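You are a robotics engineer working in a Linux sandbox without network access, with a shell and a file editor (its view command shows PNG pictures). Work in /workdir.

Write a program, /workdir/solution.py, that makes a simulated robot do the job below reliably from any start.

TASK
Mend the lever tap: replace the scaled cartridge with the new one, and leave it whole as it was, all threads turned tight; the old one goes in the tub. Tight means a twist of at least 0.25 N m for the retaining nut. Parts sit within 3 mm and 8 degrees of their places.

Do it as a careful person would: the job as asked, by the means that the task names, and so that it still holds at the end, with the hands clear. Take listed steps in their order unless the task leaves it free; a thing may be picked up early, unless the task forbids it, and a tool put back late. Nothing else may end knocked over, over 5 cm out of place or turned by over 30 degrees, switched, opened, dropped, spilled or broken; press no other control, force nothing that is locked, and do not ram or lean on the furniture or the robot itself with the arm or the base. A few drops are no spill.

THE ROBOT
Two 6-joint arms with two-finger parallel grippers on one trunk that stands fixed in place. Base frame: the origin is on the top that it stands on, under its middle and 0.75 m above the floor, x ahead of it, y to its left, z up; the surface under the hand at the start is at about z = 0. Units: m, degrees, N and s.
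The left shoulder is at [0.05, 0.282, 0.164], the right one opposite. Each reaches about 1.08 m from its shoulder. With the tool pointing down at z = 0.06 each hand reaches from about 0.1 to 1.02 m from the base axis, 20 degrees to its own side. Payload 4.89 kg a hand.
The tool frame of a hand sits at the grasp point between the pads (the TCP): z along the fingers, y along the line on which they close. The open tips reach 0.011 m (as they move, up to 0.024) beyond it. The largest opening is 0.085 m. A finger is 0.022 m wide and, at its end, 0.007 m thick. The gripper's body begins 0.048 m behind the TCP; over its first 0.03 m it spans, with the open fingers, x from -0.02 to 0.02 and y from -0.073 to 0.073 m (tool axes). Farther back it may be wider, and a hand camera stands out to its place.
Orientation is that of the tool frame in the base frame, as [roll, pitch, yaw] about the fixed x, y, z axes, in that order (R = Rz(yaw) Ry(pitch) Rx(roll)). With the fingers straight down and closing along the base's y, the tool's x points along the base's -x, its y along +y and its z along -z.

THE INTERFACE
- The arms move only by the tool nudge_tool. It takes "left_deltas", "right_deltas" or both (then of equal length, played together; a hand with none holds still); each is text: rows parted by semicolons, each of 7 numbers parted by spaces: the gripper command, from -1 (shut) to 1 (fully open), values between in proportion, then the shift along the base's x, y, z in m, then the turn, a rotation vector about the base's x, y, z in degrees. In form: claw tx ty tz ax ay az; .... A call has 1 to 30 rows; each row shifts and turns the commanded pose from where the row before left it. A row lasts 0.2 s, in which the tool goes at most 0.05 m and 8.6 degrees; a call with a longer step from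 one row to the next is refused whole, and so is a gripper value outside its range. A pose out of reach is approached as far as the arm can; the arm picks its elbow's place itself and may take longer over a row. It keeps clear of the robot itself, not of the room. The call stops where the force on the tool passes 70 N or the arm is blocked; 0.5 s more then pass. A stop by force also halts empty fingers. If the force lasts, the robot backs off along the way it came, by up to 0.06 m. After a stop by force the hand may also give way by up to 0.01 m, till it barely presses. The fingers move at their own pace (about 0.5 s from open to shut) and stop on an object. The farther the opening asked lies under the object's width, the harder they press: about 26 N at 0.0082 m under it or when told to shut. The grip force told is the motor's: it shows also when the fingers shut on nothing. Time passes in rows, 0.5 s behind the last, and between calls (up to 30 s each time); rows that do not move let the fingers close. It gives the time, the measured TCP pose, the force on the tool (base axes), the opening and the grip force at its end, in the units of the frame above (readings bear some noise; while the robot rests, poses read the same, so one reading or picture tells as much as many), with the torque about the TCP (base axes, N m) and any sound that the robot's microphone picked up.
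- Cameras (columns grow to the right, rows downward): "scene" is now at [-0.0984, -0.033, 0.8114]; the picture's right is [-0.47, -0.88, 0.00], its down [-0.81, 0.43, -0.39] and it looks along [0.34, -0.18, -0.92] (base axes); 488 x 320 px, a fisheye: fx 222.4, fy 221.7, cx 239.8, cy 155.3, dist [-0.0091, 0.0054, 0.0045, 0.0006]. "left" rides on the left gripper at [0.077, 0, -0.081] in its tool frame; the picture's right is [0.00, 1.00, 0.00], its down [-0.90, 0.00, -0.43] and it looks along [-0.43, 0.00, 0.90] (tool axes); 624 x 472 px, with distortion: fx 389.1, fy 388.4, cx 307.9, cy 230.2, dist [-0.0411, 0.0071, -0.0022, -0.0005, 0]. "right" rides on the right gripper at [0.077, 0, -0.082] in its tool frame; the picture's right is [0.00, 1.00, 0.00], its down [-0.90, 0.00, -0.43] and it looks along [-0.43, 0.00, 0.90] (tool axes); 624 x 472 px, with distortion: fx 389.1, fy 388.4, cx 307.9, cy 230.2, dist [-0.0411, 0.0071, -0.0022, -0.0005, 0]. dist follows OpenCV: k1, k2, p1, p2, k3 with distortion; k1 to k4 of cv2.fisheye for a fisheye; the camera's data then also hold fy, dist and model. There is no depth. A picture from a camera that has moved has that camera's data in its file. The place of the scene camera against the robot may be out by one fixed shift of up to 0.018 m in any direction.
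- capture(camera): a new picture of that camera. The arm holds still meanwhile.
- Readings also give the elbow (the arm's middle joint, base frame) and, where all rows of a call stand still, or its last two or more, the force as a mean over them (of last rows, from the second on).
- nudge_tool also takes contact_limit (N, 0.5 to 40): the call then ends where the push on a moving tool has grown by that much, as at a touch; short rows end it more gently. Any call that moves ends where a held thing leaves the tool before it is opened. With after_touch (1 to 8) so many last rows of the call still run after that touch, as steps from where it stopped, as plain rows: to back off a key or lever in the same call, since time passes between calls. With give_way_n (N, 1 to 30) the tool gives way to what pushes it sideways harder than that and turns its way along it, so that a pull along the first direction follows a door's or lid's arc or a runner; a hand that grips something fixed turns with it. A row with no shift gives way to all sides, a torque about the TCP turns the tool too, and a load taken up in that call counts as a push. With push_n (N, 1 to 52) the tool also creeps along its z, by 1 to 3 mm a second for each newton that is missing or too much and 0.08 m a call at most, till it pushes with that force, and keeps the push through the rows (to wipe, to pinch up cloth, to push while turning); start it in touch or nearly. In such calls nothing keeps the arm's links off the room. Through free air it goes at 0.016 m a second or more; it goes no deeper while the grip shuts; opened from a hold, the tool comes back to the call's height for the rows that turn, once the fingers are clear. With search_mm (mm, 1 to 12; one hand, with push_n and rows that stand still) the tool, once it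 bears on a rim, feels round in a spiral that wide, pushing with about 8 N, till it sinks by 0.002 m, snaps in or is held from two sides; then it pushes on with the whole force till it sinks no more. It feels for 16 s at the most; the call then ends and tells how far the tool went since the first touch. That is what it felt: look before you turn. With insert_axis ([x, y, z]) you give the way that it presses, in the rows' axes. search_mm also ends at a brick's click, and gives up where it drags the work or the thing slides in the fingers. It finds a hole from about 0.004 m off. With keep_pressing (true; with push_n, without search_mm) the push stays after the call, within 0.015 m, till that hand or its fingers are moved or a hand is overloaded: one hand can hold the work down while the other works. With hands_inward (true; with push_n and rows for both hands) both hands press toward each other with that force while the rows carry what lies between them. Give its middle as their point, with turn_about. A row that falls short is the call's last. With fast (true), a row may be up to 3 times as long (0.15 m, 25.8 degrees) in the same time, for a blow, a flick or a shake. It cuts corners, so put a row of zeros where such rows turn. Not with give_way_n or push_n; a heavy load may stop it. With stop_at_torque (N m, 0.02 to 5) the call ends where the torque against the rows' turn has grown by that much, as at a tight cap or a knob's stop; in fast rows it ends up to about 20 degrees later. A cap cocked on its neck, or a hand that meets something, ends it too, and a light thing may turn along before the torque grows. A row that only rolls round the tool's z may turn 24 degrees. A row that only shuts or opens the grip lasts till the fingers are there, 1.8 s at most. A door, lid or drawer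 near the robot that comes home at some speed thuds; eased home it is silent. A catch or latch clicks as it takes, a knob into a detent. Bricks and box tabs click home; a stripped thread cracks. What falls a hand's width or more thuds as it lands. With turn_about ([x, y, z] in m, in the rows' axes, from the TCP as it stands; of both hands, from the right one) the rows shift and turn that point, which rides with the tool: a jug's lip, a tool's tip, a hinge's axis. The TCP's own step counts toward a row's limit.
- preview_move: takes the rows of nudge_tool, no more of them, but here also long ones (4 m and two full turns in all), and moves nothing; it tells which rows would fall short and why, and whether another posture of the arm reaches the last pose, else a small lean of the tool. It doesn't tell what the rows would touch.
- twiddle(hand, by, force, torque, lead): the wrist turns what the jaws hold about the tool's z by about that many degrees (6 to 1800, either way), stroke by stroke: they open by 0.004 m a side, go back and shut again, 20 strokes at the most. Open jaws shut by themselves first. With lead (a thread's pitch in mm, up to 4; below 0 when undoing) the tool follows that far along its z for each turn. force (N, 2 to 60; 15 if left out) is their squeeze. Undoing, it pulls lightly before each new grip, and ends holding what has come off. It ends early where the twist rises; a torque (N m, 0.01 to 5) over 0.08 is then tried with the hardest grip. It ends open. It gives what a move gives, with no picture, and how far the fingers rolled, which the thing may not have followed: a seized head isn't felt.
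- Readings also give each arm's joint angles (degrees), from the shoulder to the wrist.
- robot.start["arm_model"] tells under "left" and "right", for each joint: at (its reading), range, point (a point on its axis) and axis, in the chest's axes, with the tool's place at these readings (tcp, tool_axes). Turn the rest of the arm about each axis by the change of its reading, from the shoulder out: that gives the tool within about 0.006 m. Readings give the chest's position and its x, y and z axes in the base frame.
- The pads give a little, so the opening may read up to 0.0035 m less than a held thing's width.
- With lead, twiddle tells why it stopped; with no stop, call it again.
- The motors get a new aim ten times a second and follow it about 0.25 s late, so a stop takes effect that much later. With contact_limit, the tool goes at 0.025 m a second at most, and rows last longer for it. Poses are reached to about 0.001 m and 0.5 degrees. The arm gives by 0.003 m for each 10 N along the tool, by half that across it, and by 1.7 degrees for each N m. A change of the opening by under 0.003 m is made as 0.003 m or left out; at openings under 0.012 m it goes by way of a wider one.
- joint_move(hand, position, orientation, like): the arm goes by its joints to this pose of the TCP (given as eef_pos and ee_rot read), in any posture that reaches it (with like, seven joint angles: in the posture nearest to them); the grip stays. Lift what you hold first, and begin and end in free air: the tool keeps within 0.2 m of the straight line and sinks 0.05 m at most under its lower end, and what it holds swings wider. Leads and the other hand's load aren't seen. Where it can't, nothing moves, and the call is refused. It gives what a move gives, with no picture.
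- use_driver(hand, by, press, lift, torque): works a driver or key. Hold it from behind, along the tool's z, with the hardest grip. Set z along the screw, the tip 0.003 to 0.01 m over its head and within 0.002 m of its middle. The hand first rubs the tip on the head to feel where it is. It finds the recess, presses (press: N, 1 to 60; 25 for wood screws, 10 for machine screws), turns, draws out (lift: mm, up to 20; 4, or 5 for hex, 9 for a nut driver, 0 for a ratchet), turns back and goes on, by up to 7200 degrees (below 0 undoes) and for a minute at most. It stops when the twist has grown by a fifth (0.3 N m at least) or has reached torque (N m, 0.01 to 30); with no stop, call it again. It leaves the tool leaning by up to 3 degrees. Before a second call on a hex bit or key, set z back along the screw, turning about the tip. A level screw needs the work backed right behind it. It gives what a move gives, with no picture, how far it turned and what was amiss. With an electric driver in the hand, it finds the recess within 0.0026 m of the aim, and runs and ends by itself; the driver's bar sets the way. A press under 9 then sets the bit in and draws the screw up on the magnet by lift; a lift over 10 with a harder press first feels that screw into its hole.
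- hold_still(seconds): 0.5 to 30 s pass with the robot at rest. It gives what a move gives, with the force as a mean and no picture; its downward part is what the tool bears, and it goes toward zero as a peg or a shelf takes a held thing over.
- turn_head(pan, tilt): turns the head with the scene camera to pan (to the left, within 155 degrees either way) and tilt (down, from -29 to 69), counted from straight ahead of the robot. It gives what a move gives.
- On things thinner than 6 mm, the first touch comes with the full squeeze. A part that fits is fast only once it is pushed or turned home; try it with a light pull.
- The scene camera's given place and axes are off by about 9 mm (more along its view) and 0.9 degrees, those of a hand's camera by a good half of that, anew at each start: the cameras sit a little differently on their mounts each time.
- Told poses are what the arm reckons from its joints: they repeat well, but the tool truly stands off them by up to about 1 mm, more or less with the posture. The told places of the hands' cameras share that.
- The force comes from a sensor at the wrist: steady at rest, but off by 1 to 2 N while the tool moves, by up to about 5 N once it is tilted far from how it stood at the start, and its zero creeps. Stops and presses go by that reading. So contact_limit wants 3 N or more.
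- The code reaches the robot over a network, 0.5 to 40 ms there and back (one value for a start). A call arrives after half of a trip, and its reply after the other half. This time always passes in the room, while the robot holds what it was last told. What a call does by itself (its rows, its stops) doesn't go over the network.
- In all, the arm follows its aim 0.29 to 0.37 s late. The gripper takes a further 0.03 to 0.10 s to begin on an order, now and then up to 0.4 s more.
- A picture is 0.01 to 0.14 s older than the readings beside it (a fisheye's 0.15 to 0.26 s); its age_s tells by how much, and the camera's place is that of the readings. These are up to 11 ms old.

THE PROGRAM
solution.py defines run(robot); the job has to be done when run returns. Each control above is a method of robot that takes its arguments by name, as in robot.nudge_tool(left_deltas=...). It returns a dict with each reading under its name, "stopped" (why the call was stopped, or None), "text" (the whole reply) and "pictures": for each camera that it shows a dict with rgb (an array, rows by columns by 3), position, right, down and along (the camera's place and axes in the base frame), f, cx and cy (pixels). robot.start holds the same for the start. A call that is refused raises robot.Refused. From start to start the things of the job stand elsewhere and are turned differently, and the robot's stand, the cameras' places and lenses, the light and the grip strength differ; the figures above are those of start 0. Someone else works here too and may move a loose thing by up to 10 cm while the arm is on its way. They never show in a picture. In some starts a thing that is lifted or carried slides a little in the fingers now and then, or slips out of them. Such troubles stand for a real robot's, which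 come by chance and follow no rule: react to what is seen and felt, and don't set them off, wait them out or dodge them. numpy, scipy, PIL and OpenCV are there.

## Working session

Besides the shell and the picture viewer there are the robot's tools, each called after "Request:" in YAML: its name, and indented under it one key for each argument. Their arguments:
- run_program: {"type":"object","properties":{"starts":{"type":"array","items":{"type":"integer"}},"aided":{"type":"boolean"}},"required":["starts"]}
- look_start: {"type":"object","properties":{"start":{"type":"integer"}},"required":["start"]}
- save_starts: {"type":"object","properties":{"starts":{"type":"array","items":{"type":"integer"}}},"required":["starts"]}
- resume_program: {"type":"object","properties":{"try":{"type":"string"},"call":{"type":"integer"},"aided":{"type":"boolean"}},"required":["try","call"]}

Start 0 reads:
t: 0.0
left_eef_pos: [0.3972, 0.2601, 0.3921]
left_ee_rot: [-180.0, 0.0, 180.0]
left_wrist_force: [0.0, 0.0, 0.0]
left_ft_torque: [0.0, 0.0, 0.0]
left_finger_gap: 0.0853
left_finger_force: 0.0
left_joint angles: [4.3, -18.9, 0.0, 98.9, 80.0, 90.0, 4.3]
left_elbow: [-0.078, 0.4229, 0.5659]
right_eef_pos: [0.4483, -0.1558, 0.4202]
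right_ee_rot: [179.9, 0.1, -179.9]
right_wrist_force: [0.0, 0.0, 0.0]
right_ft_torque: [0.0, 0.0, 0.0]
right_finger_gap: 0.0853
right_finger_force: 0.2
right_joint angles: [17.7, -4.8, 0.0, 83.8, 79.2, 90.0, 17.6]
right_elbow: [0.024, -0.4241, 0.588]
chest position: [0.0001, 0.0001, 0.1639]
chest axes: [[1.0, 0.0, 0.0], [0.0, 1.0, 0.0], [0.0, 0.0, 1.0]]
head pan, tilt: [-28.2, 67.1]
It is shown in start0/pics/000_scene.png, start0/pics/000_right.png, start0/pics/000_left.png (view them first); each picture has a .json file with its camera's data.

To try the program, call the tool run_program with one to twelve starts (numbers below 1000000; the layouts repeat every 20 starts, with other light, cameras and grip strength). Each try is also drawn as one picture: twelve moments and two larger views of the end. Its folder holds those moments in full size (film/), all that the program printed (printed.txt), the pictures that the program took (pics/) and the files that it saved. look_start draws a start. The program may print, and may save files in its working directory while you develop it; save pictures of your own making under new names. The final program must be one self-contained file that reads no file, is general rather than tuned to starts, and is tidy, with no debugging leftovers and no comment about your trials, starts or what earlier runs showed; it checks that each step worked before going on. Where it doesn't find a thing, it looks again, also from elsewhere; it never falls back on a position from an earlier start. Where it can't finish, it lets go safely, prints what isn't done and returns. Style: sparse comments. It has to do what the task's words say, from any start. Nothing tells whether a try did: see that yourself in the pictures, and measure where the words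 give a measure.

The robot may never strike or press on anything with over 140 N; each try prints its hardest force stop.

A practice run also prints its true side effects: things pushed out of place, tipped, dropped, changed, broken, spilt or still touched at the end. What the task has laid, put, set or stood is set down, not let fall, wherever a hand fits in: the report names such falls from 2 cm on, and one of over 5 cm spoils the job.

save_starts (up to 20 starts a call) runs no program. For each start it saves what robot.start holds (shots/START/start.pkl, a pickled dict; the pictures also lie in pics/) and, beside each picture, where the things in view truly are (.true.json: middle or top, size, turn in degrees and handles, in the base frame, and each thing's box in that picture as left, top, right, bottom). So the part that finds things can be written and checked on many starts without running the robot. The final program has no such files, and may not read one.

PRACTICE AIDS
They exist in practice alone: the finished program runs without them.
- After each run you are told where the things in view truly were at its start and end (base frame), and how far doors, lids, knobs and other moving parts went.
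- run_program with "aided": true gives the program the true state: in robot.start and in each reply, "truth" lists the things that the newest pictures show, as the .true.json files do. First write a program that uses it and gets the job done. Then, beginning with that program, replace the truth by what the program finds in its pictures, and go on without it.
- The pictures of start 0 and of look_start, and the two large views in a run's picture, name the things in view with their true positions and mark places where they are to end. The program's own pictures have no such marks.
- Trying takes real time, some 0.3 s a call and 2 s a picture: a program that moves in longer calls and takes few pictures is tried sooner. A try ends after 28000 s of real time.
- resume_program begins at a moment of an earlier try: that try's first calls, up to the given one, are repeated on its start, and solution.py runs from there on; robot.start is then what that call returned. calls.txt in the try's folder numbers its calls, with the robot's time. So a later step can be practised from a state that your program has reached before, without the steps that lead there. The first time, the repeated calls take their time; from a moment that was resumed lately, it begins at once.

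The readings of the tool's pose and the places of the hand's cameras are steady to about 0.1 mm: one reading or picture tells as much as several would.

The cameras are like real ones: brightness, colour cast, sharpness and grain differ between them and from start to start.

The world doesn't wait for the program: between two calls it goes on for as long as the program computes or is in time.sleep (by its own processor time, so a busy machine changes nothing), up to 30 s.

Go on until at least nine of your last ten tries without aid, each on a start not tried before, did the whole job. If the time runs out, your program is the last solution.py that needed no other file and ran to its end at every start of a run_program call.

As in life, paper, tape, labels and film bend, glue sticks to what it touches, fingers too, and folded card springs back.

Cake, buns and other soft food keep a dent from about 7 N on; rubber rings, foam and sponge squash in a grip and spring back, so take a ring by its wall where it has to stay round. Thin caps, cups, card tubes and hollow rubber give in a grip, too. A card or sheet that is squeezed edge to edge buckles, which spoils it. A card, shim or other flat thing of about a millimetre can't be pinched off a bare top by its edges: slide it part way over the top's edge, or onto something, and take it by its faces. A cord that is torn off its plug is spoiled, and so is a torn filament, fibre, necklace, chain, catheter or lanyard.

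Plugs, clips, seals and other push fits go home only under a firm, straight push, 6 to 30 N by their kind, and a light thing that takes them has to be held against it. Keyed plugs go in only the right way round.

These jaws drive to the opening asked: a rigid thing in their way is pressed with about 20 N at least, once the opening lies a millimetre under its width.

```bash
cd /workdir; ls -laR . | head -50; cat start0/pics/*.json; nproc; free -g; python3 -c "import cv2, scipy, numpy; print(cv2.__version__, scipy.__version__, numpy.__version__)"; python3 --version
```

```text
.:
total 16
drwxr-xr-x  4 agent agent 4096 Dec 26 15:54 .
drwxr-xr-x 22 root  root  4096 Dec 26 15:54 ..
drwxr-xr-x  2 agent agent 4096 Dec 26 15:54 pics
drwxr-xr-x  3 agent agent 4096 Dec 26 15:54 start0

./pics:
total 8
drwxr-xr-x 2 agent agent 4096 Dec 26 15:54 .
drwxr-xr-x 4 agent agent 4096 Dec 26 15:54 ..

./start0:
total 12
drwxr-xr-x 3 agent agent 4096 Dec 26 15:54 .
drwxr-xr-x 4 agent agent 4096 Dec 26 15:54 ..
drwxr-xr-x 2 agent agent 4096 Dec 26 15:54 pics

./start0/pics:
total 968
drwxr-xr-x 2 agent agent   4096 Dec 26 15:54 .
drwxr-xr-x 3 agent agent   4096 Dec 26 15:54 ..
-rw-r--r-- 1 agent agent    272 Jan  1  1970 000_left.json
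-rw-r--r-- 1 agent agent 308490 Jan  1  1970 000_left.png
-rw-r--r-- 1 agent agent    276 Jan  1  1970 000_right.json
-rw-r--r-- 1 agent agent 429886 Jan  1  1970 000_right.png
-rw-r--r-- 1 agent agent    276 Jan  1  1970 000_scene.json
-rw-r--r-- 1 agent agent 228039 Jan  1  1970 000_scene.png
{"position": [0.3201, 0.2598, 0.4735], "right": [-0.0001, 1.0, -0.0006], "down": [0.9028, 0.0003, 0.43], "along": [0.43, -0.0005, -0.9028], "f": 389.1, "cx": 307.9, "cy": 230.2, "fy": 388.4, "dist": [-0.0411, 0.0071, -0.0022, -0.0005, 0], "model": "radial", "age_s": 0.02}{"position": [0.3709, -0.1574, 0.5023], "right": [-0.0011, 1.0, 0.0003], "down": [0.9022, 0.0009, 0.4313], "along": [0.4313, 0.0007, -0.9022], "f": 389.1, "cx": 307.9, "cy": 230.2, "fy": 388.4, "dist": [-0.0411, 0.0071, -0.0022, -0.0005, 0], "model": "radial", "age_s": 0.049}{"position": [-0.0984, -0.033, 0.8114], "right": [-0.4719, -0.8817, 0.0], "down": [-0.8125, 0.4348, -0.3884], "along": [0.3424, -0.1833, -0.9215], "f": 222.4, "cx": 239.8, "cy": 155.3, "fy": 221.7, "dist": [-0.0091, 0.0054, 0.0045, 0.0006], "model": "fisheye", "age_s": 0.235}2
               total        used        free      shared  buff/cache   available
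Mem:               3           0           3           0           0           3
Swap:              0           0           0
4.12.0 1.16.1 2.3.5
Python 3.13.15
```

View /workdir/start0/pics/000_scene.png

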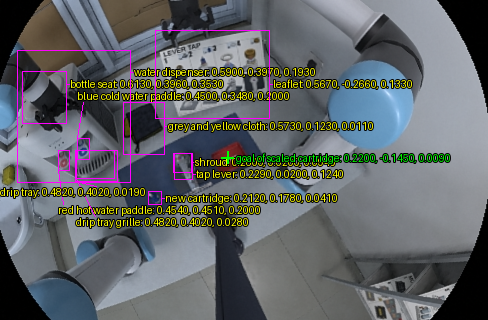

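View /workdir/start0/pics/000_right.png

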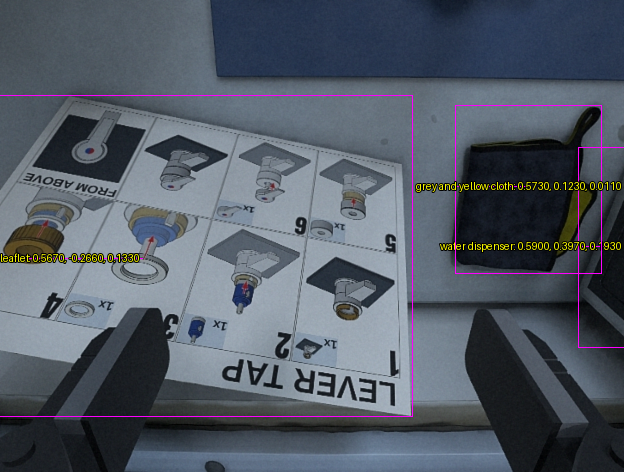

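View /workdir/start0/pics/000_left.png

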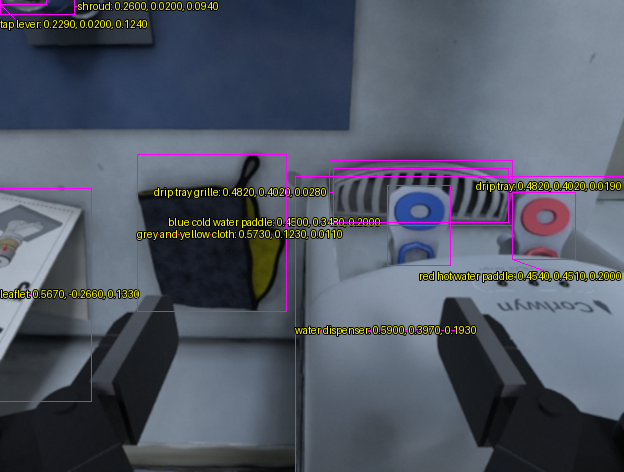

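Request:
save_starts:
  starts: [0,1,2,3,4,5,6,7,8,9,10,11,12,13,14,15,16,17,18,19]

```text
shots/0: start.pkl, pics/000_scene.true.json, pics/000_right.true.json, pics/000_left.true.json
shots/1: start.pkl, pics/000_scene.true.json, pics/000_right.true.json, pics/000_left.true.json
shots/2: start.pkl, pics/000_scene.true.json, pics/000_right.true.json, pics/000_left.true.json
shots/3: start.pkl, pics/000_scene.true.json, pics/000_right.true.json, pics/000_left.true.json
shots/4: start.pkl, pics/000_scene.true.json, pics/000_right.true.json, pics/000_left.true.json
shots/5: start.pkl, pics/000_scene.true.json, pics/000_right.true.json, pics/000_left.true.json
shots/6: start.pkl, pics/000_scene.true.json, pics/000_right.true.json, pics/000_left.true.json
shots/7: start.pkl, pics/000_scene.true.json, pics/000_right.true.json, pics/000_left.true.json
shots/8: start.pkl, pics/000_scene.true.json, pics/000_right.true.json, pics/000_left.true.json
shots/9: start.pkl, pics/000_scene.true.json, pics/000_right.true.json, pics/000_left.true.json
shots/10: start.pkl, pics/000_scene.true.json, pics/000_right.true.json, pics/000_left.true.json
shots/11: start.pkl, pics/000_scene.true.json, pics/000_right.true.json, pics/000_left.true.json
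shots/12: start.pkl, pics/000_scene.true.json, pics/000_right.true.json, pics/000_left.true.json
shots/13: start.pkl, pics/000_scene.true.json, pics/000_right.true.json, pics/000_left.true.json
shots/14: start.pkl, pics/000_scene.true.json, pics/000_right.true.json, pics/000_left.true.json
shots/15: start.pkl, pics/000_scene.true.json, pics/000_right.true.json, pics/000_left.true.json
shots/16: start.pkl, pics/000_scene.true.json, pics/000_right.true.json, pics/000_left.true.json
shots/17: start.pkl, pics/000_scene.true.json, pics/000_right.true.json, pics/000_left.true.json
shots/18: start.pkl, pics/000_scene.true.json, pics/000_right.true.json, pics/000_left.true.json
shots/19: start.pkl, pics/000_scene.true.json, pics/000_right.true.json, pics/000_left.true.json
```

```bash
cd /workdir; ls -R shots/0; cat shots/0/pics/000_scene.true.json; echo; python3 -c "
import pickle
d=pickle.load(open('shots/0/start.pkl','rb'))
for k,v in d.items():
    if k=='pictures':
        for c,p in v.items():
            print(c,{a:(b if a!='rgb' else b.shape) for a,b in p.items()})
    else: print(k,repr(v))
"
```

```text
shots/0:
pics
start.pkl

shots/0/pics:
000_left.json
000_left.png
000_left.true.json
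000_right.json
000_right.png
000_right.true.json
000_scene.json
000_scene.png
000_scene.true.json
{"time_s": 0.0, "things": [{"name": "new cartridge", "centre": [0.212, 0.178, 0.041], "size": [0.035, 0.039, 0.072], "yaw": -21.0, "tilt": 0, "foot_top_z": [0.005, 0.077], "box": [148, 191, 161, 204]}, {"name": "shroud", "centre": [0.26, 0.02, 0.094], "size": [0.057, 0.057, 0.03], "yaw": -90.0, "tilt": 0, "foot_top_z": [0.079, 0.109], "box": [173, 153, 191, 172]}, {"name": "tap lever", "centre": [0.229, 0.02, 0.124], "size": [0.046, 0.107, 0.03], "yaw": -90.0, "tilt": 0, "foot_top_z": [0.109, 0.139], "box": [174, 153, 192, 179]}, {"name": "scrap tray", "top": [0.22, -0.145, 0.009], "size": [0.114, 0.084], "yaw": -90.0}, {"name": "blue cold water paddle", "centre": [0.45, 0.348, 0.2], "handles": [[0.433, 0.348, 0.198]], "moves": "turns", "axis": [-0.04, -1.0, 0.0], "pivot": [0.48, 0.347, 0.208], "now": -0.0, "shut_open": [0.0, 20.0], "box": [77, 138, 89, 159]}, {"name": "bottle seat", "centre": [0.613, 0.396, 0.353], "size": [0.207, 0.207, 0.092], "yaw": -92.0, "tilt": 0, "foot_top_z": [0.307, 0.399], "box": [22, 71, 66, 123]}, {"name": "red hot water paddle", "centre": [0.454, 0.451, 0.2], "handles": [[0.437, 0.451, 0.198]], "moves": "turns", "axis": [-0.04, -1.0, 0.0], "pivot": [0.484, 0.449, 0.208], "now": -0.0, "shut_open": [0.0, 20.0], "box": [58, 150, 69, 170]}, {"name": "water dispenser", "centre": [0.59, 0.397, 0.193], "size": [0.282, 0.291, 0.385], "yaw": -92.0, "tilt": 0, "foot_top_z": [0.0, 0.385], "box": [17, 50, 130, 182]}, {"name": "leaflet", "centre": [0.567, -0.266, 0.133], "size": [0.42, 0.193, 0.265], "yaw": -102.0, "tilt": 0, "foot_top_z": [0.0, 0.265], "box": [155, 30, 269, 118]}, {"name": "drip tray grille", "centre": [0.482, 0.402, 0.028], "size": [0.217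, 0.064, 0.004], "yaw": -92.0, "tilt": 0, "foot_top_z": [0.026, 0.029], "box": [76, 150, 114, 178]}, {"name": "drip tray", "centre": [0.482, 0.402, 0.019], "size": [0.227, 0.074, 0.023], "yaw": -92.0, "tilt": 0, "foot_top_z": [0.007, 0.03], "box": [75, 150, 117, 181]}, {"name": "grey and yellow cloth", "centre": [0.573, 0.123, 0.011], "corners": [[0.65, 0.052, 0.011], [0.668, 0.188, 0.009], [0.442, 0.195, 0.003], [0.488, 0.045, 0.016]], "top_z": 0.028, "own_corners": [[0.491, 0.19, 0.003], [0.442, 0.195, 0.003], [0.55, 0.228, 0.003], [0.482, 0.155, 0.008]], "lies_open": 0.32, "box": [123, 102, 164, 154]}]}
stopped None
text 't: 0.0\nleft_eef_pos: [0.3972, 0.2601, 0.3921]\nleft_ee_rot: [-180.0, 0.0, 180.0]\nleft_wrist_force: [0.0, 0.0, 0.0]\nleft_ft_torque: [0.0, 0.0, 0.0]\nleft_finger_gap: 0.0853\nleft_finger_force: 0.0\nleft_joint angles: [4.3, -18.9, 0.0, 98.9, 80.0, 90.0, 4.3]\nleft_elbow: [-0.078, 0.4229, 0.5659]\nright_eef_pos: [0.4483, -0.1558, 0.4202]\nright_ee_rot: [179.9, 0.1, -179.9]\nright_wrist_force: [0.0, 0.0, 0.0]\nright_ft_torque: [0.0, 0.0, 0.0]\nright_finger_gap: 0.0853\nright_finger_force: 0.2\nright_joint angles: [17.7, -4.8, 0.0, 83.8, 79.2, 90.0, 17.6]\nright_elbow: [0.024, -0.4241, 0.588]\nchest position: [0.0001, 0.0001, 0.1639]\nchest axes: [[1.0, 0.0, 0.0], [0.0, 1.0, 0.0], [0.0, 0.0, 1.0]]\nhead pan, tilt: [-28.2, 67.1]'
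t 0.0
left_eef_pos [0.3972, 0.2601, 0.3921]
left_ee_rot [-180.0, 0.0, 180.0]
left_wrist_force [0.0, 0.0, 0.0]
left_ft_torque [0.0, 0.0, 0.0]
left_finger_gap 0.0853
left_finger_force 0.0
left_joint angles [4.3, -18.9, 0.0, 98.9, 80.0, 90.0, 4.3]
left_elbow [-0.078, 0.4229, 0.5659]
right_eef_pos [0.4483, -0.1558, 0.4202]
right_ee_rot [179.9, 0.1, -179.9]
right_wrist_force [0.0, 0.0, 0.0]
right_ft_torque [0.0, 0.0, 0.0]
right_finger_gap 0.0853
right_finger_force 0.2
right_joint angles [17.7, -4.8, 0.0, 83.8, 79.2, 90.0, 17.6]
right_elbow [0.024, -0.4241, 0.588]
chest position [0.0001, 0.0001, 0.1639]
chest axes [[1.0, 0.0, 0.0], [0.0, 1.0, 0.0], [0.0, 0.0, 1.0]]
head pan, tilt [-28.2, 67.1]
scene {'position': array([-0.0984, -0.033 ,  0.8114]), 'right': array([-0.4719, -0.8817,  0.    ]), 'down': array([-0.8125,  0.4348, -0.3884]), 'along': array([ 0.3424, -0.1833, -0.9215]), 'f': 222.4, 'cx': 239.8, 'cy': 155.3, 'fy': 221.7, 'dist': array([-0.0091,  0.0054,  0.0045,  0.0006]), 'model': 'fisheye', 'age_s': 0.235, 'rgb': (320, 488, 3)}
right {'position': array([ 0.3709, -0.1574,  0.5023]), 'right': array([-1.1e-03,  1.0e+00,  3.0e-04]), 'down': array([9.022e-01, 9.000e-04, 4.313e-01]), 'along': array([ 4.313e-01,  7.000e-04, -9.022e-01]), 'f': 389.1, 'cx': 307.9, 'cy': 230.2, 'fy': 388.4, 'dist': array([-0.0411,  0.0071, -0.0022, -0.0005,  0.    ]), 'model': 'radial', 'age_s': 0.049, 'rgb': (472, 624, 3)}
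left {'position': array([0.3201, 0.2598, 0.4735]), 'right': array([-1.e-04,  1.e+00, -6.e-04]), 'down': array([9.028e-01, 3.000e-04, 4.300e-01]), 'along': array([ 4.300e-01, -5.000e-04, -9.028e-01]), 'f': 389.1, 'cx': 307.9, 'cy': 230.2, 'fy': 388.4, 'dist': array([-0.0411,  0.0071, -0.0022, -0.0005,  0.    ]), 'model': 'radial', 'age_s': 0.02, 'rgb': (472, 624, 3)}
arm_model {'left': {'at': [4.35, -18.92, 0.0, 98.91, 80.01, 90.01, 4.34], 'range': [[-170.0, 170.0], [-95.0, 112.0], [0.0, 0.0], [2.0, 164.0], [-66.0, 273.0], [-170.0, 170.0], [-175.0, 175.0]], 'point': [[0.06, 0.42, 0.0], [0.0495, 0.2824, 0.0], [0.0495, 0.2824, 0.0], [-0.0779, 0.4235, 0.4021], [0.307, 0.3942, 0.4702], [0.2974, 0.2676, 0.4702], [0.3971, 0.26, 0.3703]], 'axis': [[0.0, 0.0, -1.0], [0.0758, 0.9971, 0.0], [0.0, 0.0, 0.0], [0.0758, 0.9971, 0.0], [-0.0758, -0.9971, 0.0], [0.9971, -0.0758, 0.0003], [-0.0003, -0.0001, 1.0]], 'slides': [False, False, False, False, False, False, False], 'tcp': [0.3971, 0.26, 0.2282], 'tool_axes': [[-1.0, 0.0001, -0.0003], [0.0001, 1.0, 0.0001], [0.0003, 0.0001, -1.0]]}, 'right': {'at': [17.65, -4.76, 0.0, 83.82, 79.19, 89.98, 17.6], 'range': [[-170.0, 170.0], [-95.0, 112.0], [0.0, 0.0], [2.0, 164.0], [-66.0, 273.0], [-170.0, 170.0], [-175.0, 175.0]], 'point': [[0.06, -0.42, 0.0], [0.0182, -0.2885, 0.0], [0.0182, -0.2885, 0.0], [0.0243, -0.424, 0.4236], [0.391, -0.3073, 0.498], [0.3525, -0.1863, 0.498], [0.448, -0.1559, 0.3982]], 'axis': [[0.0, 0.0, 1.0], [-0.3032, 0.9529, 0.0], [0.0, 0.0, 0.0], [-0.3032, 0.9529, 0.0], [0.3032, -0.9529, 0.0], [-0.9529, -0.3032, -0.0023], [0.0021, 0.0011, -1.0]], 'slides': [False, False, False, False, False, False, False], 'tcp': [0.4483, -0.1557, 0.2562], 'tool_axes': [[-1.0, -0.0009, -0.0021], [-0.0009, 1.0, 0.0011], [0.0021, 0.0011, -1.0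]]}}
```

```bash
cd /workdir; python3 -c "
import json,glob
for s in range(20):
    seen={}
    for c in ['scene','left','right']:
        d=json.load(open(f'shots/{s}/pics/000_{c}.true.json'))
        if isinstance(d,dict): d=d.get('things',d)
        for t in d:
            seen[t['name'] if isinstance(t,dict) else t]=t
    print(s,list(seen))
"
```

```text
0 ['new cartridge', 'shroud', 'tap lever', 'scrap tray', 'blue cold water paddle', 'bottle seat', 'red hot water paddle', 'water dispenser', 'leaflet', 'drip tray grille', 'drip tray', 'grey and yellow cloth']
1 ['new cartridge', 'shroud', 'tap lever', 'scrap tray', 'blue cold water paddle', 'bottle seat', 'leaflet', 'red hot water paddle', 'water dispenser', 'grey and yellow cloth', 'drip tray grille', 'drip tray', 'lever tap kit board', 'dispenser cord', 'tub', 'lever tap']
2 ['new cartridge', 'shroud', 'tap lever', 'scrap tray', 'dry dropping', 'bottle seat', 'blue cold water paddle', 'leaflet', 'water dispenser', 'red hot water paddle', 'grey and yellow cloth', 'drip tray grille', 'dispenser cord', 'drip tray']
3 ['new cartridge', 'shroud', 'tap lever', 'scrap tray', 'blue cold water paddle', 'leaflet', 'red hot water paddle', 'water dispenser', 'grey and yellow cloth', 'lever tap', 'lever tap kit board', 'drip tray grille', 'drip tray']
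4 ['new cartridge', 'shroud', 'tap lever', 'scrap tray', 'dry dropping', 'bottle seat', 'blue cold water paddle', 'water dispenser', 'red hot water paddle', 'leaflet', 'drip tray grille', 'grey and yellow cloth', 'drip tray']
5 ['new cartridge', 'shroud', 'tap lever', 'scrap tray', 'dry dropping', 'bottle seat', 'red hot water paddle', 'blue cold water paddle', 'water dispenser', 'leaflet', 'lever tap', 'lever tap kit board', 'tub', 'drip tray grille', 'grey and yellow cloth']
6 ['new cartridge', 'shroud', 'tap lever', 'scrap tray', 'blue cold water paddle', 'red hot water paddle', 'water dispenser', 'leaflet', 'lever tap', 'grey and yellow cloth', 'drip tray grille', 'lever tap kit board', 'drip tray']
7 ['new cartridge', 'shroud', 'tap lever', 'scrap tray', 'dry dropping', 'bottle seat', 'blue cold water paddle', 'red hot water paddle', 'water dispenser', 'leaflet', 'drip tray grille', 'drip tray', 'grey and yellow cloth']
8 ['new cartridge', 'shroud', 'tap lever', 'scrap tray', 'blue cold water paddle', 'red hot water paddle', 'water dispenser', 'leaflet', 'drip tray grille', 'drip tray', 'grey and yellow cloth', 'lever tap', 'lever tap kit board']
9 ['new cartridge', 'shroud', 'tap lever', 'scrap tray', 'dry dropping', 'bottle seat', 'blue cold water paddle', 'red hot water paddle', 'water dispenser', 'leaflet', 'drip tray grille', 'drip tray', 'grey and yellow cloth']
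10 ['new cartridge', 'shroud', 'tap lever', 'scrap tray', 'dry dropping', 'bottle seat', 'blue cold water paddle', 'water dispenser', 'leaflet', 'red hot water paddle', 'drip tray grille', 'drip tray', 'grey and yellow cloth']
11 ['new cartridge', 'shroud', 'tap lever', 'scrap tray', 'dry dropping', 'bottle seat', 'blue cold water paddle', 'leaflet', 'red hot water paddle', 'water dispenser', 'grey and yellow cloth', 'drip tray grille']
12 ['new cartridge', 'shroud', 'tap lever', 'scrap tray', 'dry dropping', 'bottle seat', 'blue cold water paddle', 'water dispenser', 'red hot water paddle', 'leaflet', 'drip tray grille', 'drip tray', 'grey and yellow cloth']
13 ['new cartridge', 'shroud', 'tap lever', 'scrap tray', 'dry dropping', 'bottle seat', 'blue cold water paddle', 'leaflet', 'water dispenser', 'red hot water paddle', 'grey and yellow cloth', 'drip tray grille', 'drip tray']
14 ['new cartridge', 'shroud', 'tap lever', 'scrap tray', 'blue cold water paddle', 'leaflet', 'bottle seat', 'red hot water paddle', 'water dispenser', 'grey and yellow cloth', 'drip tray grille', 'drip tray', 'lever tap', 'lever tap kit board', 'dispenser cord', 'tub']
15 ['new cartridge', 'shroud', 'tap lever', 'scrap tray', 'blue cold water paddle', 'bottle seat', 'red hot water paddle', 'water dispenser', 'leaflet', 'grey and yellow cloth', 'drip tray grille', 'drip tray', 'lever tap', 'lever tap kit board']
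16 ['new cartridge', 'shroud', 'tap lever', 'scrap tray', 'dry dropping', 'bottle seat', 'blue cold water paddle', 'water dispenser', 'leaflet', 'red hot water paddle', 'drip tray grille', 'grey and yellow cloth', 'drip tray', 'dispenser cord']
17 ['new cartridge', 'shroud', 'tap lever', 'scrap tray', 'blue cold water paddle', 'bottle seat', 'red hot water paddle', 'water dispenser', 'leaflet', 'drip tray grille', 'drip tray', 'lever tap', 'lever tap kit board', 'grey and yellow cloth', 'tub']
18 ['new cartridge', 'shroud', 'tap lever', 'scrap tray', 'blue cold water paddle', 'leaflet', 'bottle seat', 'red hot water paddle', 'water dispenser', 'grey and yellow cloth', 'dispenser cord', 'drip tray grille', 'drip tray', 'lever tap', 'lever tap kit board']
19 ['new cartridge', 'shroud', 'tap lever', 'scrap tray', 'bottle seat', 'blue cold water paddle', 'water dispenser', 'leaflet', 'red hot water paddle', 'grey and yellow cloth', 'drip tray grille', 'drip tray']
```

```bash
cd /workdir; python3 -c "
import json,glob,pickle
for s in range(20):
    seen={}
    for c in ['scene','left','right']:
        d=json.load(open(f'shots/{s}/pics/000_{c}.true.json'))
        for t in d['things']:
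            seen[t['name']]=t
    st=pickle.load(open(f'shots/{s}/start.pkl','rb'))
    print(s, st['left_eef_pos'], st['right_eef_pos'], st['head pan, tilt'], st['chest position'], st['pictures']['scene']['position'])
    for n in ['new cartridge','shroud','tap lever','scrap tray','tub','lever tap','lever tap kit board','leaflet','water dispenser','dry dropping','grey and yellow cloth']:
        if n in seen:
            t=dict(seen[n]); t.pop('box',None); t.pop('corners',None); t.pop('own_corners',None); t.pop('name'); print('   ',n,*[f'{k}={v}' for k,v in t.items() if k not in ('tilt',)])
" | cut -c1-170
```

```text
0 [0.3972, 0.2601, 0.3921] [0.4483, -0.1558, 0.4202] [-28.2, 67.1] [0.0001, 0.0001, 0.1639] [-0.0984 -0.033   0.8114]
    new cartridge centre=[0.212, 0.178, 0.041] size=[0.035, 0.039, 0.072] yaw=-21.0 foot_top_z=[0.005, 0.077]
    shroud centre=[0.26, 0.02, 0.094] size=[0.057, 0.057, 0.03] yaw=-90.0 foot_top_z=[0.079, 0.109]
    tap lever centre=[0.229, 0.02, 0.124] size=[0.046, 0.107, 0.03] yaw=-90.0 foot_top_z=[0.109, 0.139]
    scrap tray top=[0.22, -0.145, 0.009] size=[0.114, 0.084] yaw=-90.0
    leaflet centre=[0.567, -0.266, 0.133] size=[0.42, 0.193, 0.265] yaw=-102.0 foot_top_z=[0.0, 0.265]
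    water dispenser centre=[0.59, 0.397, 0.193] size=[0.282, 0.291, 0.385] yaw=-92.0 foot_top_z=[0.0, 0.385]
    grey and yellow cloth centre=[0.573, 0.123, 0.011] top_z=0.028 lies_open=0.32
1 [0.4181, 0.2252, 0.3957] [0.5434, -0.1389, 0.3183] [25.1, 68.8] [-0.0001, 0.0001, 0.164] [-0.0993  0.0285  0.8095]
    new cartridge centre=[0.2, 0.165, 0.041] size=[0.035, 0.039, 0.072] yaw=-102.0 foot_top_z=[0.005, 0.077]
    shroud centre=[0.26, 0.02, 0.094] size=[0.057, 0.057, 0.03] yaw=-90.0 foot_top_z=[0.079, 0.109]
    tap lever centre=[0.229, 0.02, 0.124] size=[0.046, 0.107, 0.03] yaw=-90.0 foot_top_z=[0.109, 0.139]
    scrap tray top=[0.22, -0.145, 0.009] size=[0.114, 0.084] yaw=-90.0
    tub centre=[0.22, -0.145, 0.02] size=[0.12, 0.09, 0.03] yaw=-90.0 foot_top_z=[0.005, 0.035]
    lever tap centre=[0.235, 0.02, 0.048] size=[0.14, 0.159, 0.086] yaw=-90.0 foot_top_z=[0.005, 0.091]
    lever tap kit board centre=[0.285, 0.02, 0.003] size=[0.58, 0.25, 0.005] yaw=-90.0 foot_top_z=[0.0, 0.005]
    leaflet centre=[0.573, -0.282, 0.133] size=[0.42, 0.193, 0.265] yaw=-84.0 foot_top_z=[0.0, 0.265]
    water dispenser centre=[0.59, 0.397, 0.193] size=[0.282, 0.291, 0.385] yaw=-92.0 foot_top_z=[0.0, 0.385]
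    grey and yellow cloth centre=[0.573, 0.123, 0.011] top_z=0.028 lies_open=0.32
2 [0.518, 0.2157, 0.4098] [0.5918, -0.2356, 0.3505] [12.0, 47.5] [-0.0001, -0.0001, 0.1641] [-0.0622  0.0208  0.8407]
    new cartridge centre=[0.216, 0.147, 0.041] size=[0.035, 0.039, 0.072] yaw=96.0 foot_top_z=[0.005, 0.077]
    shroud centre=[0.26, 0.02, 0.094] size=[0.057, 0.057, 0.03] yaw=-90.0 foot_top_z=[0.079, 0.109]
    tap lever centre=[0.229, 0.02, 0.124] size=[0.046, 0.107, 0.03] yaw=-90.0 foot_top_z=[0.109, 0.139]
    scrap tray top=[0.22, -0.145, 0.009] size=[0.114, 0.084] yaw=-90.0
    leaflet centre=[0.552, -0.224, 0.133] size=[0.42, 0.193, 0.265] yaw=-90.0 foot_top_z=[0.0, 0.265]
    water dispenser centre=[0.59, 0.397, 0.193] size=[0.282, 0.291, 0.385] yaw=-92.0 foot_top_z=[0.0, 0.385]
    dry dropping centre=[0.503, 0.297, 0.386] size=[0.01, 0.003, 0.002] yaw=-90.0 foot_top_z=[0.385, 0.387]
    grey and yellow cloth centre=[0.573, 0.123, 0.011] top_z=0.028 lies_open=0.32
3 [0.3482, 0.1721, 0.3278] [0.5371, -0.1623, 0.3706] [-36.2, 54.8] [0.0001, 0.0001, 0.1639] [-0.0874 -0.0531  0.8286]
    new cartridge centre=[0.144, 0.155, 0.041] size=[0.035, 0.039, 0.072] yaw=145.0 foot_top_z=[0.005, 0.077]
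    shroud centre=[0.21, 0.02, 0.094] size=[0.057, 0.057, 0.03] yaw=-90.0 foot_top_z=[0.079, 0.109]
    tap lever centre=[0.179, 0.02, 0.124] size=[0.046, 0.107, 0.03] yaw=-90.0 foot_top_z=[0.109, 0.139]
    scrap tray top=[0.17, -0.145, 0.009] size=[0.114, 0.084] yaw=-90.0
    lever tap centre=[0.185, 0.02, 0.048] size=[0.14, 0.159, 0.086] yaw=-90.0 foot_top_z=[0.005, 0.091]
    lever tap kit board centre=[0.235, 0.02, 0.003] size=[0.58, 0.25, 0.005] yaw=-90.0 foot_top_z=[0.0, 0.005]
    leaflet centre=[0.51, -0.24, 0.133] size=[0.42, 0.193, 0.265] yaw=-90.0 foot_top_z=[0.0, 0.265]
    water dispenser centre=[0.54, 0.397, 0.193] size=[0.282, 0.291, 0.385] yaw=-92.0 foot_top_z=[0.0, 0.385]
    grey and yellow cloth centre=[0.523, 0.123, 0.011] top_z=0.028 lies_open=0.32
4 [0.5051, 0.2427, 0.4043] [0.4594, -0.1187, 0.4169] [9.8, 49.1] [-0.0, 0.0001, 0.1639] [-0.0634  0.0168  0.8382]
    new cartridge centre=[0.177, 0.197, 0.041] size=[0.035, 0.039, 0.072] yaw=-1.0 foot_top_z=[0.005, 0.077]
    shroud centre=[0.26, 0.02, 0.094] size=[0.057, 0.057, 0.03] yaw=-90.0 foot_top_z=[0.079, 0.109]
    tap lever centre=[0.229, 0.02, 0.124] size=[0.046, 0.107, 0.03] yaw=-90.0 foot_top_z=[0.109, 0.139]
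    scrap tray top=[0.22, -0.145, 0.009] size=[0.114, 0.084] yaw=-90.0
    leaflet centre=[0.573, -0.223, 0.133] size=[0.42, 0.193, 0.265] yaw=-95.0 foot_top_z=[0.0, 0.265]
    water dispenser centre=[0.59, 0.397, 0.193] size=[0.282, 0.291, 0.385] yaw=-92.0 foot_top_z=[0.0, 0.385]
    dry dropping centre=[0.503, 0.297, 0.386] size=[0.01, 0.003, 0.002] yaw=-90.0 foot_top_z=[0.385, 0.387]
    grey and yellow cloth centre=[0.573, 0.123, 0.011] top_z=0.028 lies_open=0.32
5 [0.4908, 0.5494, 0.4198] [0.3845, 0.056, 0.3199] [-26.2, 68.8] [-0.0001, -0.0001, 0.1639] [-0.0998 -0.0296  0.8095]
    new cartridge centre=[0.17, 0.249, 0.041] size=[0.035, 0.039, 0.072] yaw=-173.0 foot_top_z=[0.005, 0.077]
    shroud centre=[0.26, 0.12, 0.094] size=[0.057, 0.057, 0.03] yaw=-90.0 foot_top_z=[0.079, 0.109]
    tap lever centre=[0.23, 0.12, 0.124] size=[0.046, 0.107, 0.03] yaw=-90.0 foot_top_z=[0.109, 0.139]
    scrap tray top=[0.22, -0.045, 0.009] size=[0.114, 0.084] yaw=-90.0
    tub centre=[0.22, -0.045, 0.02] size=[0.12, 0.09, 0.03] yaw=-90.0 foot_top_z=[0.005, 0.035]
    lever tap centre=[0.236, 0.12, 0.048] size=[0.14, 0.159, 0.086] yaw=-90.0 foot_top_z=[0.005, 0.091]
    lever tap kit board centre=[0.285, 0.12, 0.003] size=[0.58, 0.25, 0.005] yaw=-90.0 foot_top_z=[0.0, 0.005]
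    leaflet centre=[0.559, -0.087, 0.133] size=[0.42, 0.193, 0.265] yaw=-100.0 foot_top_z=[0.0, 0.265]
    water dispenser centre=[0.59, 0.497, 0.193] size=[0.282, 0.291, 0.385] yaw=-92.0 foot_top_z=[0.0, 0.385]
    dry dropping centre=[0.54, 0.606, 0.387] size=[0.01, 0.004, 0.003] yaw=-50.0 foot_top_z=[0.385, 0.388]
    grey and yellow cloth centre=[0.573, 0.223, 0.011] top_z=0.028 lies_open=0.32
6 [0.3373, 0.193, 0.3391] [0.4564, -0.1307, 0.4153] [10.3, 51.9] [0.0, 0.0001, 0.164] [-0.0673  0.0168  0.8334]
    new cartridge centre=[0.136, 0.17, 0.041] size=[0.035, 0.039, 0.072] yaw=124.0 foot_top_z=[0.005, 0.077]
    shroud centre=[0.21, 0.02, 0.094] size=[0.057, 0.057, 0.03] yaw=-90.0 foot_top_z=[0.079, 0.109]
    tap lever centre=[0.179, 0.02, 0.124] size=[0.046, 0.107, 0.03] yaw=-90.0 foot_top_z=[0.109, 0.139]
    scrap tray top=[0.17, -0.145, 0.009] size=[0.114, 0.084] yaw=-90.0
    lever tap centre=[0.185, 0.02, 0.048] size=[0.14, 0.159, 0.086] yaw=-90.0 foot_top_z=[0.005, 0.091]
    lever tap kit board centre=[0.235, 0.02, 0.003] size=[0.58, 0.25, 0.005] yaw=-90.0 foot_top_z=[0.0, 0.005]
    leaflet centre=[0.527, -0.238, 0.133] size=[0.42, 0.193, 0.265] yaw=-88.0 foot_top_z=[0.0, 0.265]
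    water dispenser centre=[0.54, 0.397, 0.193] size=[0.282, 0.291, 0.385] yaw=-92.0 foot_top_z=[0.0, 0.385]
    grey and yellow cloth centre=[0.523, 0.123, 0.011] top_z=0.028 lies_open=0.32
7 [0.4084, 0.2426, 0.4084] [0.5251, -0.1981, 0.3871] [6.6, 66.7] [-0.0001, -0.0, 0.1639] [-0.0898  0.0081  0.8119]
    new cartridge centre=[0.134, 0.159, 0.041] size=[0.035, 0.039, 0.072] yaw=81.0 foot_top_z=[0.005, 0.077]
    shroud centre=[0.21, 0.02, 0.094] size=[0.057, 0.057, 0.03] yaw=-90.0 foot_top_z=[0.079, 0.109]
    tap lever centre=[0.179, 0.02, 0.124] size=[0.046, 0.107, 0.03] yaw=-90.0 foot_top_z=[0.109, 0.139]
    scrap tray top=[0.17, -0.145, 0.009] size=[0.114, 0.084] yaw=-90.0
    leaflet centre=[0.553, -0.184, 0.133] size=[0.42, 0.193, 0.265] yaw=-94.0 foot_top_z=[0.0, 0.265]
    water dispenser centre=[0.54, 0.397, 0.193] size=[0.282, 0.291, 0.385] yaw=-92.0 foot_top_z=[0.0, 0.385]
    dry dropping centre=[0.453, 0.297, 0.386] size=[0.01, 0.003, 0.002] yaw=-90.0 foot_top_z=[0.385, 0.387]
    grey and yellow cloth centre=[0.523, 0.123, 0.011] top_z=0.028 lies_open=0.32
8 [0.415, 0.2298, 0.3158] [0.5252, -0.1991, 0.3564] [-28.0, 68.8] [-0.0001, -0.0, 0.1641] [-0.1008 -0.0315  0.8095]
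    new cartridge centre=[0.262, 0.184, 0.041] size=[0.035, 0.039, 0.072] yaw=-46.0 foot_top_z=[0.005, 0.077]
    shroud centre=[0.26, 0.02, 0.094] size=[0.057, 0.057, 0.03] yaw=-90.0 foot_top_z=[0.079, 0.109]
    tap lever centre=[0.229, 0.02, 0.124] size=[0.046, 0.107, 0.03] yaw=-90.0 foot_top_z=[0.109, 0.139]
    scrap tray top=[0.22, -0.145, 0.009] size=[0.114, 0.084] yaw=-90.0
    lever tap centre=[0.236, 0.02, 0.048] size=[0.14, 0.159, 0.086] yaw=-90.0 foot_top_z=[0.005, 0.091]
    lever tap kit board centre=[0.285, 0.02, 0.003] size=[0.58, 0.25, 0.005] yaw=-90.0 foot_top_z=[0.0, 0.005]
    leaflet centre=[0.573, -0.258, 0.133] size=[0.42, 0.193, 0.265] yaw=-85.0 foot_top_z=[0.0, 0.265]
    water dispenser centre=[0.59, 0.397, 0.193] size=[0.282, 0.291, 0.385] yaw=-92.0 foot_top_z=[0.0, 0.385]
    grey and yellow cloth centre=[0.573, 0.123, 0.011] top_z=0.028 lies_open=0.32
9 [0.4832, 0.2856, 0.3999] [0.514, -0.226, 0.3617] [12.5, 68.8] [-0.0001, 0.0001, 0.164] [-0.0945  0.0145  0.8095]
    new cartridge centre=[0.278, 0.13, 0.041] size=[0.035, 0.039, 0.072] yaw=142.0 foot_top_z=[0.005, 0.077]
    shroud centre=[0.26, 0.02, 0.094] size=[0.057, 0.057, 0.03] yaw=-90.0 foot_top_z=[0.079, 0.109]
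    tap lever centre=[0.229, 0.02, 0.124] size=[0.046, 0.107, 0.03] yaw=-90.0 foot_top_z=[0.109, 0.139]
    scrap tray top=[0.22, -0.145, 0.009] size=[0.114, 0.084] yaw=-90.0
    leaflet centre=[0.547, -0.234, 0.133] size=[0.42, 0.193, 0.265] yaw=-96.0 foot_top_z=[0.0, 0.265]
    water dispenser centre=[0.59, 0.397, 0.193] size=[0.282, 0.291, 0.385] yaw=-92.0 foot_top_z=[0.0, 0.385]
    dry dropping centre=[0.503, 0.297, 0.386] size=[0.01, 0.003, 0.002] yaw=-90.0 foot_top_z=[0.385, 0.387]
    grey and yellow cloth centre=[0.573, 0.123, 0.011] top_z=0.028 lies_open=0.32
10 [0.4913, 0.2709, 0.405] [0.5155, -0.222, 0.3454] [10.2, 58.5] [-0.0, -0.0001, 0.1641] [-0.0769  0.0149  0.8231]
    new cartridge centre=[0.194, 0.156, 0.041] size=[0.035, 0.039, 0.072] yaw=-77.0 foot_top_z=[0.005, 0.077]
    shroud centre=[0.26, 0.02, 0.094] size=[0.057, 0.057, 0.03] yaw=-90.0 foot_top_z=[0.079, 0.109]
    tap lever centre=[0.229, 0.02, 0.124] size=[0.046, 0.107, 0.03] yaw=-90.0 foot_top_z=[0.109, 0.139]
    scrap tray top=[0.22, -0.145, 0.009] size=[0.114, 0.084] yaw=-90.0
    leaflet centre=[0.56, -0.291, 0.133] size=[0.42, 0.193, 0.265] yaw=-100.0 foot_top_z=[0.0, 0.265]
    water dispenser centre=[0.59, 0.397, 0.193] size=[0.282, 0.291, 0.385] yaw=-92.0 foot_top_z=[0.0, 0.385]
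    dry dropping centre=[0.503, 0.297, 0.386] size=[0.01, 0.003, 0.002] yaw=-90.0 foot_top_z=[0.385, 0.387]
    grey and yellow cloth centre=[0.573, 0.123, 0.011] top_z=0.028 lies_open=0.32
11 [0.4534, 0.1399, 0.4228] [0.4943, -0.2653, 0.3866] [-34.5, 55.5] [-0.0002, 0.0001, 0.1641] [-0.0866 -0.0504  0.8277]
    new cartridge centre=[0.258, 0.123, 0.041] size=[0.035, 0.039, 0.072] yaw=-17.0 foot_top_z=[0.005, 0.077]
    shroud centre=[0.26, -0.03, 0.094] size=[0.057, 0.057, 0.03] yaw=-90.0 foot_top_z=[0.079, 0.109]
    tap lever centre=[0.229, -0.03, 0.124] size=[0.046, 0.107, 0.03] yaw=-90.0 foot_top_z=[0.109, 0.139]
    scrap tray top=[0.22, -0.195, 0.009] size=[0.114, 0.084] yaw=-90.0
    leaflet centre=[0.597, -0.286, 0.133] size=[0.42, 0.193, 0.265] yaw=-86.0 foot_top_z=[0.0, 0.265]
    water dispenser centre=[0.59, 0.347, 0.193] size=[0.282, 0.291, 0.385] yaw=-92.0 foot_top_z=[0.0, 0.385]
    dry dropping centre=[0.503, 0.247, 0.386] size=[0.01, 0.003, 0.002] yaw=-90.0 foot_top_z=[0.385, 0.387]
    grey and yellow cloth centre=[0.573, 0.073, 0.011] top_z=0.028 lies_open=0.32
12 [0.4999, 0.2534, 0.4065] [0.5047, -0.2448, 0.3856] [-46.0, 60.5] [-0.0001, -0.0, 0.1641] [-0.1037 -0.0584  0.8201]
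    new cartridge centre=[0.206, 0.126, 0.041] size=[0.035, 0.039, 0.072] yaw=174.0 foot_top_z=[0.005, 0.077]
    shroud centre=[0.26, 0.02, 0.094] size=[0.057, 0.057, 0.03] yaw=-90.0 foot_top_z=[0.079, 0.109]
    tap lever centre=[0.229, 0.02, 0.124] size=[0.046, 0.107, 0.03] yaw=-90.0 foot_top_z=[0.109, 0.139]
    scrap tray top=[0.22, -0.145, 0.009] size=[0.114, 0.084] yaw=-90.0
    leaflet centre=[0.549, -0.208, 0.133] size=[0.42, 0.193, 0.265] yaw=-96.0 foot_top_z=[0.0, 0.265]
    water dispenser centre=[0.59, 0.397, 0.193] size=[0.282, 0.291, 0.385] yaw=-92.0 foot_top_z=[0.0, 0.385]
    dry dropping centre=[0.503, 0.297, 0.386] size=[0.01, 0.003, 0.002] yaw=-90.0 foot_top_z=[0.385, 0.387]
    grey and yellow cloth centre=[0.573, 0.123, 0.011] top_z=0.028 lies_open=0.32
13 [0.5224, 0.2049, 0.4059] [0.54, -0.1515, 0.3564] [37.7, 47.8] [-0.0, 0.0, 0.1642] [-0.0812  0.061   0.8403]
    new cartridge centre=[0.273, 0.16, 0.041] size=[0.035, 0.039, 0.072] yaw=-109.0 foot_top_z=[0.005, 0.077]
    shroud centre=[0.26, 0.02, 0.094] size=[0.057, 0.057, 0.03] yaw=-90.0 foot_top_z=[0.079, 0.109]
    tap lever centre=[0.229, 0.02, 0.124] size=[0.046, 0.107, 0.03] yaw=-90.0 foot_top_z=[0.109, 0.139]
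    scrap tray top=[0.22, -0.145, 0.009] size=[0.114, 0.084] yaw=-90.0
    leaflet centre=[0.558, -0.203, 0.133] size=[0.42, 0.193, 0.265] yaw=-95.0 foot_top_z=[0.0, 0.265]
    water dispenser centre=[0.59, 0.397, 0.193] size=[0.282, 0.291, 0.385] yaw=-92.0 foot_top_z=[0.0, 0.385]
    dry dropping centre=[0.502, 0.297, 0.386] size=[0.01, 0.003, 0.002] yaw=-90.0 foot_top_z=[0.385, 0.387]
    grey and yellow cloth centre=[0.573, 0.123, 0.011] top_z=0.028 lies_open=0.32
14 [0.4267, 0.2082, 0.3407] [0.5291, -0.1877, 0.3196] [6.5, 68.8] [0.0, 0.0001, 0.164] [-0.0933  0.0077  0.8095]
    new cartridge centre=[0.259, 0.132, 0.041] size=[0.035, 0.039, 0.072] yaw=-73.0 foot_top_z=[0.005, 0.077]
    shroud centre=[0.26, 0.02, 0.094] size=[0.057, 0.057, 0.03] yaw=-90.0 foot_top_z=[0.079, 0.109]
    tap lever centre=[0.229, 0.02, 0.124] size=[0.046, 0.107, 0.03] yaw=-90.0 foot_top_z=[0.109, 0.139]
    scrap tray top=[0.22, -0.145, 0.009] size=[0.114, 0.084] yaw=-90.0
    tub centre=[0.22, -0.145, 0.02] size=[0.12, 0.09, 0.03] yaw=-90.0 foot_top_z=[0.005, 0.035]
    lever tap centre=[0.236, 0.02, 0.048] size=[0.14, 0.159, 0.086] yaw=-90.0 foot_top_z=[0.005, 0.091]
    lever tap kit board centre=[0.285, 0.02, 0.003] size=[0.58, 0.25, 0.005] yaw=-90.0 foot_top_z=[0.0, 0.005]
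    leaflet centre=[0.583, -0.222, 0.133] size=[0.42, 0.193, 0.265] yaw=-78.0 foot_top_z=[0.0, 0.265]
    water dispenser centre=[0.59, 0.397, 0.193] size=[0.282, 0.291, 0.385] yaw=-92.0 foot_top_z=[0.0, 0.385]
    grey and yellow cloth centre=[0.573, 0.123, 0.011] top_z=0.028 lies_open=0.32
15 [0.4411, 0.1753, 0.3412] [0.5168, -0.2192, 0.4229] [20.2, 58.5] [0.0001, -0.0001, 0.1639] [-0.0807  0.0292  0.8231]
    new cartridge centre=[0.187, 0.159, 0.041] size=[0.035, 0.039, 0.072] yaw=-177.0 foot_top_z=[0.005, 0.077]
    shroud centre=[0.26, 0.02, 0.094] size=[0.057, 0.057, 0.03] yaw=-90.0 foot_top_z=[0.079, 0.109]
    tap lever centre=[0.229, 0.02, 0.124] size=[0.046, 0.107, 0.03] yaw=-90.0 foot_top_z=[0.109, 0.139]
    scrap tray top=[0.22, -0.145, 0.009] size=[0.114, 0.084] yaw=-90.0
    lever tap centre=[0.236, 0.02, 0.048] size=[0.14, 0.159, 0.086] yaw=-90.0 foot_top_z=[0.005, 0.091]
    lever tap kit board centre=[0.285, 0.02, 0.003] size=[0.58, 0.25, 0.005] yaw=-90.0 foot_top_z=[0.0, 0.005]
    leaflet centre=[0.537, -0.314, 0.133] size=[0.42, 0.193, 0.265] yaw=-91.0 foot_top_z=[0.0, 0.265]
    water dispenser centre=[0.59, 0.397, 0.193] size=[0.282, 0.291, 0.385] yaw=-92.0 foot_top_z=[0.0, 0.385]
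    grey and yellow cloth centre=[0.573, 0.123, 0.011] top_z=0.028 lies_open=0.32
16 [0.4958, 0.2634, 0.4088] [0.5431, -0.139, 0.3401] [4.0, 59.5] [0.0, 0.0001, 0.1643] [-0.0774  0.0057  0.8216]
    new cartridge centre=[0.182, 0.15, 0.041] size=[0.035, 0.039, 0.072] yaw=108.0 foot_top_z=[0.005, 0.077]
    shroud centre=[0.21, 0.02, 0.094] size=[0.057, 0.057, 0.03] yaw=-90.0 foot_top_z=[0.079, 0.109]
    tap lever centre=[0.179, 0.02, 0.124] size=[0.046, 0.107, 0.03] yaw=-90.0 foot_top_z=[0.109, 0.139]
    scrap tray top=[0.17, -0.145, 0.009] size=[0.114, 0.084] yaw=-90.0
    leaflet centre=[0.516, -0.239, 0.133] size=[0.42, 0.193, 0.265] yaw=-83.0 foot_top_z=[0.0, 0.265]
    water dispenser centre=[0.54, 0.397, 0.193] size=[0.282, 0.291, 0.385] yaw=-92.0 foot_top_z=[0.0, 0.385]
    dry dropping centre=[0.452, 0.297, 0.386] size=[0.01, 0.003, 0.002] yaw=-90.0 foot_top_z=[0.385, 0.387]
    grey and yellow cloth centre=[0.523, 0.123, 0.011] top_z=0.028 lies_open=0.32
17 [0.3471, 0.3241, 0.3748] [0.3884, 0.0094, 0.3721] [31.4, 52.2] [-0.0001, 0.0001, 0.164] [-0.08    0.0489  0.8329]
    new cartridge centre=[0.192, 0.248, 0.041] size=[0.035, 0.039, 0.072] yaw=-42.0 foot_top_z=[0.005, 0.077]
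    shroud centre=[0.21, 0.07, 0.094] size=[0.057, 0.057, 0.03] yaw=-90.0 foot_top_z=[0.079, 0.109]
    tap lever centre=[0.179, 0.07, 0.124] size=[0.046, 0.107, 0.03] yaw=-90.0 foot_top_z=[0.109, 0.139]
    scrap tray top=[0.17, -0.095, 0.009] size=[0.114, 0.084] yaw=-90.0
    tub centre=[0.17, -0.095, 0.02] size=[0.12, 0.09, 0.03] yaw=-90.0 foot_top_z=[0.005, 0.035]
    lever tap centre=[0.185, 0.07, 0.048] size=[0.14, 0.159, 0.086] yaw=-90.0 foot_top_z=[0.005, 0.091]
    lever tap kit board centre=[0.235, 0.07, 0.003] size=[0.58, 0.25, 0.005] yaw=-90.0 foot_top_z=[0.0, 0.005]
    leaflet centre=[0.539, -0.169, 0.133] size=[0.42, 0.193, 0.265] yaw=-93.0 foot_top_z=[0.0, 0.265]
    water dispenser centre=[0.54, 0.447, 0.193] size=[0.282, 0.291, 0.385] yaw=-92.0 foot_top_z=[0.0, 0.385]
    grey and yellow cloth centre=[0.523, 0.173, 0.011] top_z=0.028 lies_open=0.32
18 [0.4343, 0.1923, 0.3812] [0.6155, -0.2051, 0.3175] [-16.0, 45.3] [0.0, -0.0002, 0.164] [-0.0613 -0.0283  0.8447]
    new cartridge centre=[0.215, 0.134, 0.041] size=[0.035, 0.039, 0.072] yaw=143.0 foot_top_z=[0.005, 0.077]
    shroud centre=[0.26, 0.02, 0.094] size=[0.057, 0.057, 0.03] yaw=-90.0 foot_top_z=[0.079, 0.109]
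    tap lever centre=[0.229, 0.02, 0.124] size=[0.046, 0.107, 0.03] yaw=-90.0 foot_top_z=[0.109, 0.139]
    scrap tray top=[0.22, -0.145, 0.009] size=[0.114, 0.084] yaw=-90.0
    lever tap centre=[0.236, 0.02, 0.048] size=[0.14, 0.159, 0.086] yaw=-90.0 foot_top_z=[0.005, 0.091]
    lever tap kit board centre=[0.285, 0.02, 0.003] size=[0.58, 0.25, 0.005] yaw=-90.0 foot_top_z=[0.0, 0.005]
    leaflet centre=[0.543, -0.233, 0.133] size=[0.42, 0.193, 0.265] yaw=-92.0 foot_top_z=[0.0, 0.265]
    water dispenser centre=[0.59, 0.397, 0.193] size=[0.282, 0.291, 0.385] yaw=-92.0 foot_top_z=[0.0, 0.385]
    grey and yellow cloth centre=[0.573, 0.123, 0.011] top_z=0.028 lies_open=0.32
19 [0.5208, 0.2093, 0.4085] [0.5292, -0.1876, 0.3903] [11.3, 54.3] [-0.0001, 0.0001, 0.164] [-0.0709  0.0179  0.8295]
    new cartridge centre=[0.189, 0.14, 0.041] size=[0.035, 0.039, 0.072] yaw=-17.0 foot_top_z=[0.005, 0.077]
    shroud centre=[0.21, 0.02, 0.094] size=[0.057, 0.057, 0.03] yaw=-90.0 foot_top_z=[0.079, 0.109]
    tap lever centre=[0.179, 0.02, 0.124] size=[0.046, 0.107, 0.03] yaw=-90.0 foot_top_z=[0.109, 0.139]
    scrap tray top=[0.17, -0.145, 0.009] size=[0.114, 0.084] yaw=-90.0
    leaflet centre=[0.523, -0.237, 0.133] size=[0.42, 0.193, 0.265] yaw=-87.0 foot_top_z=[0.0, 0.265]
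    water dispenser centre=[0.54, 0.397, 0.193] size=[0.282, 0.291, 0.385] yaw=-92.0 foot_top_z=[0.0, 0.385]
    grey and yellow cloth centre=[0.523, 0.123, 0.011] top_z=0.028 lies_open=0.32
```

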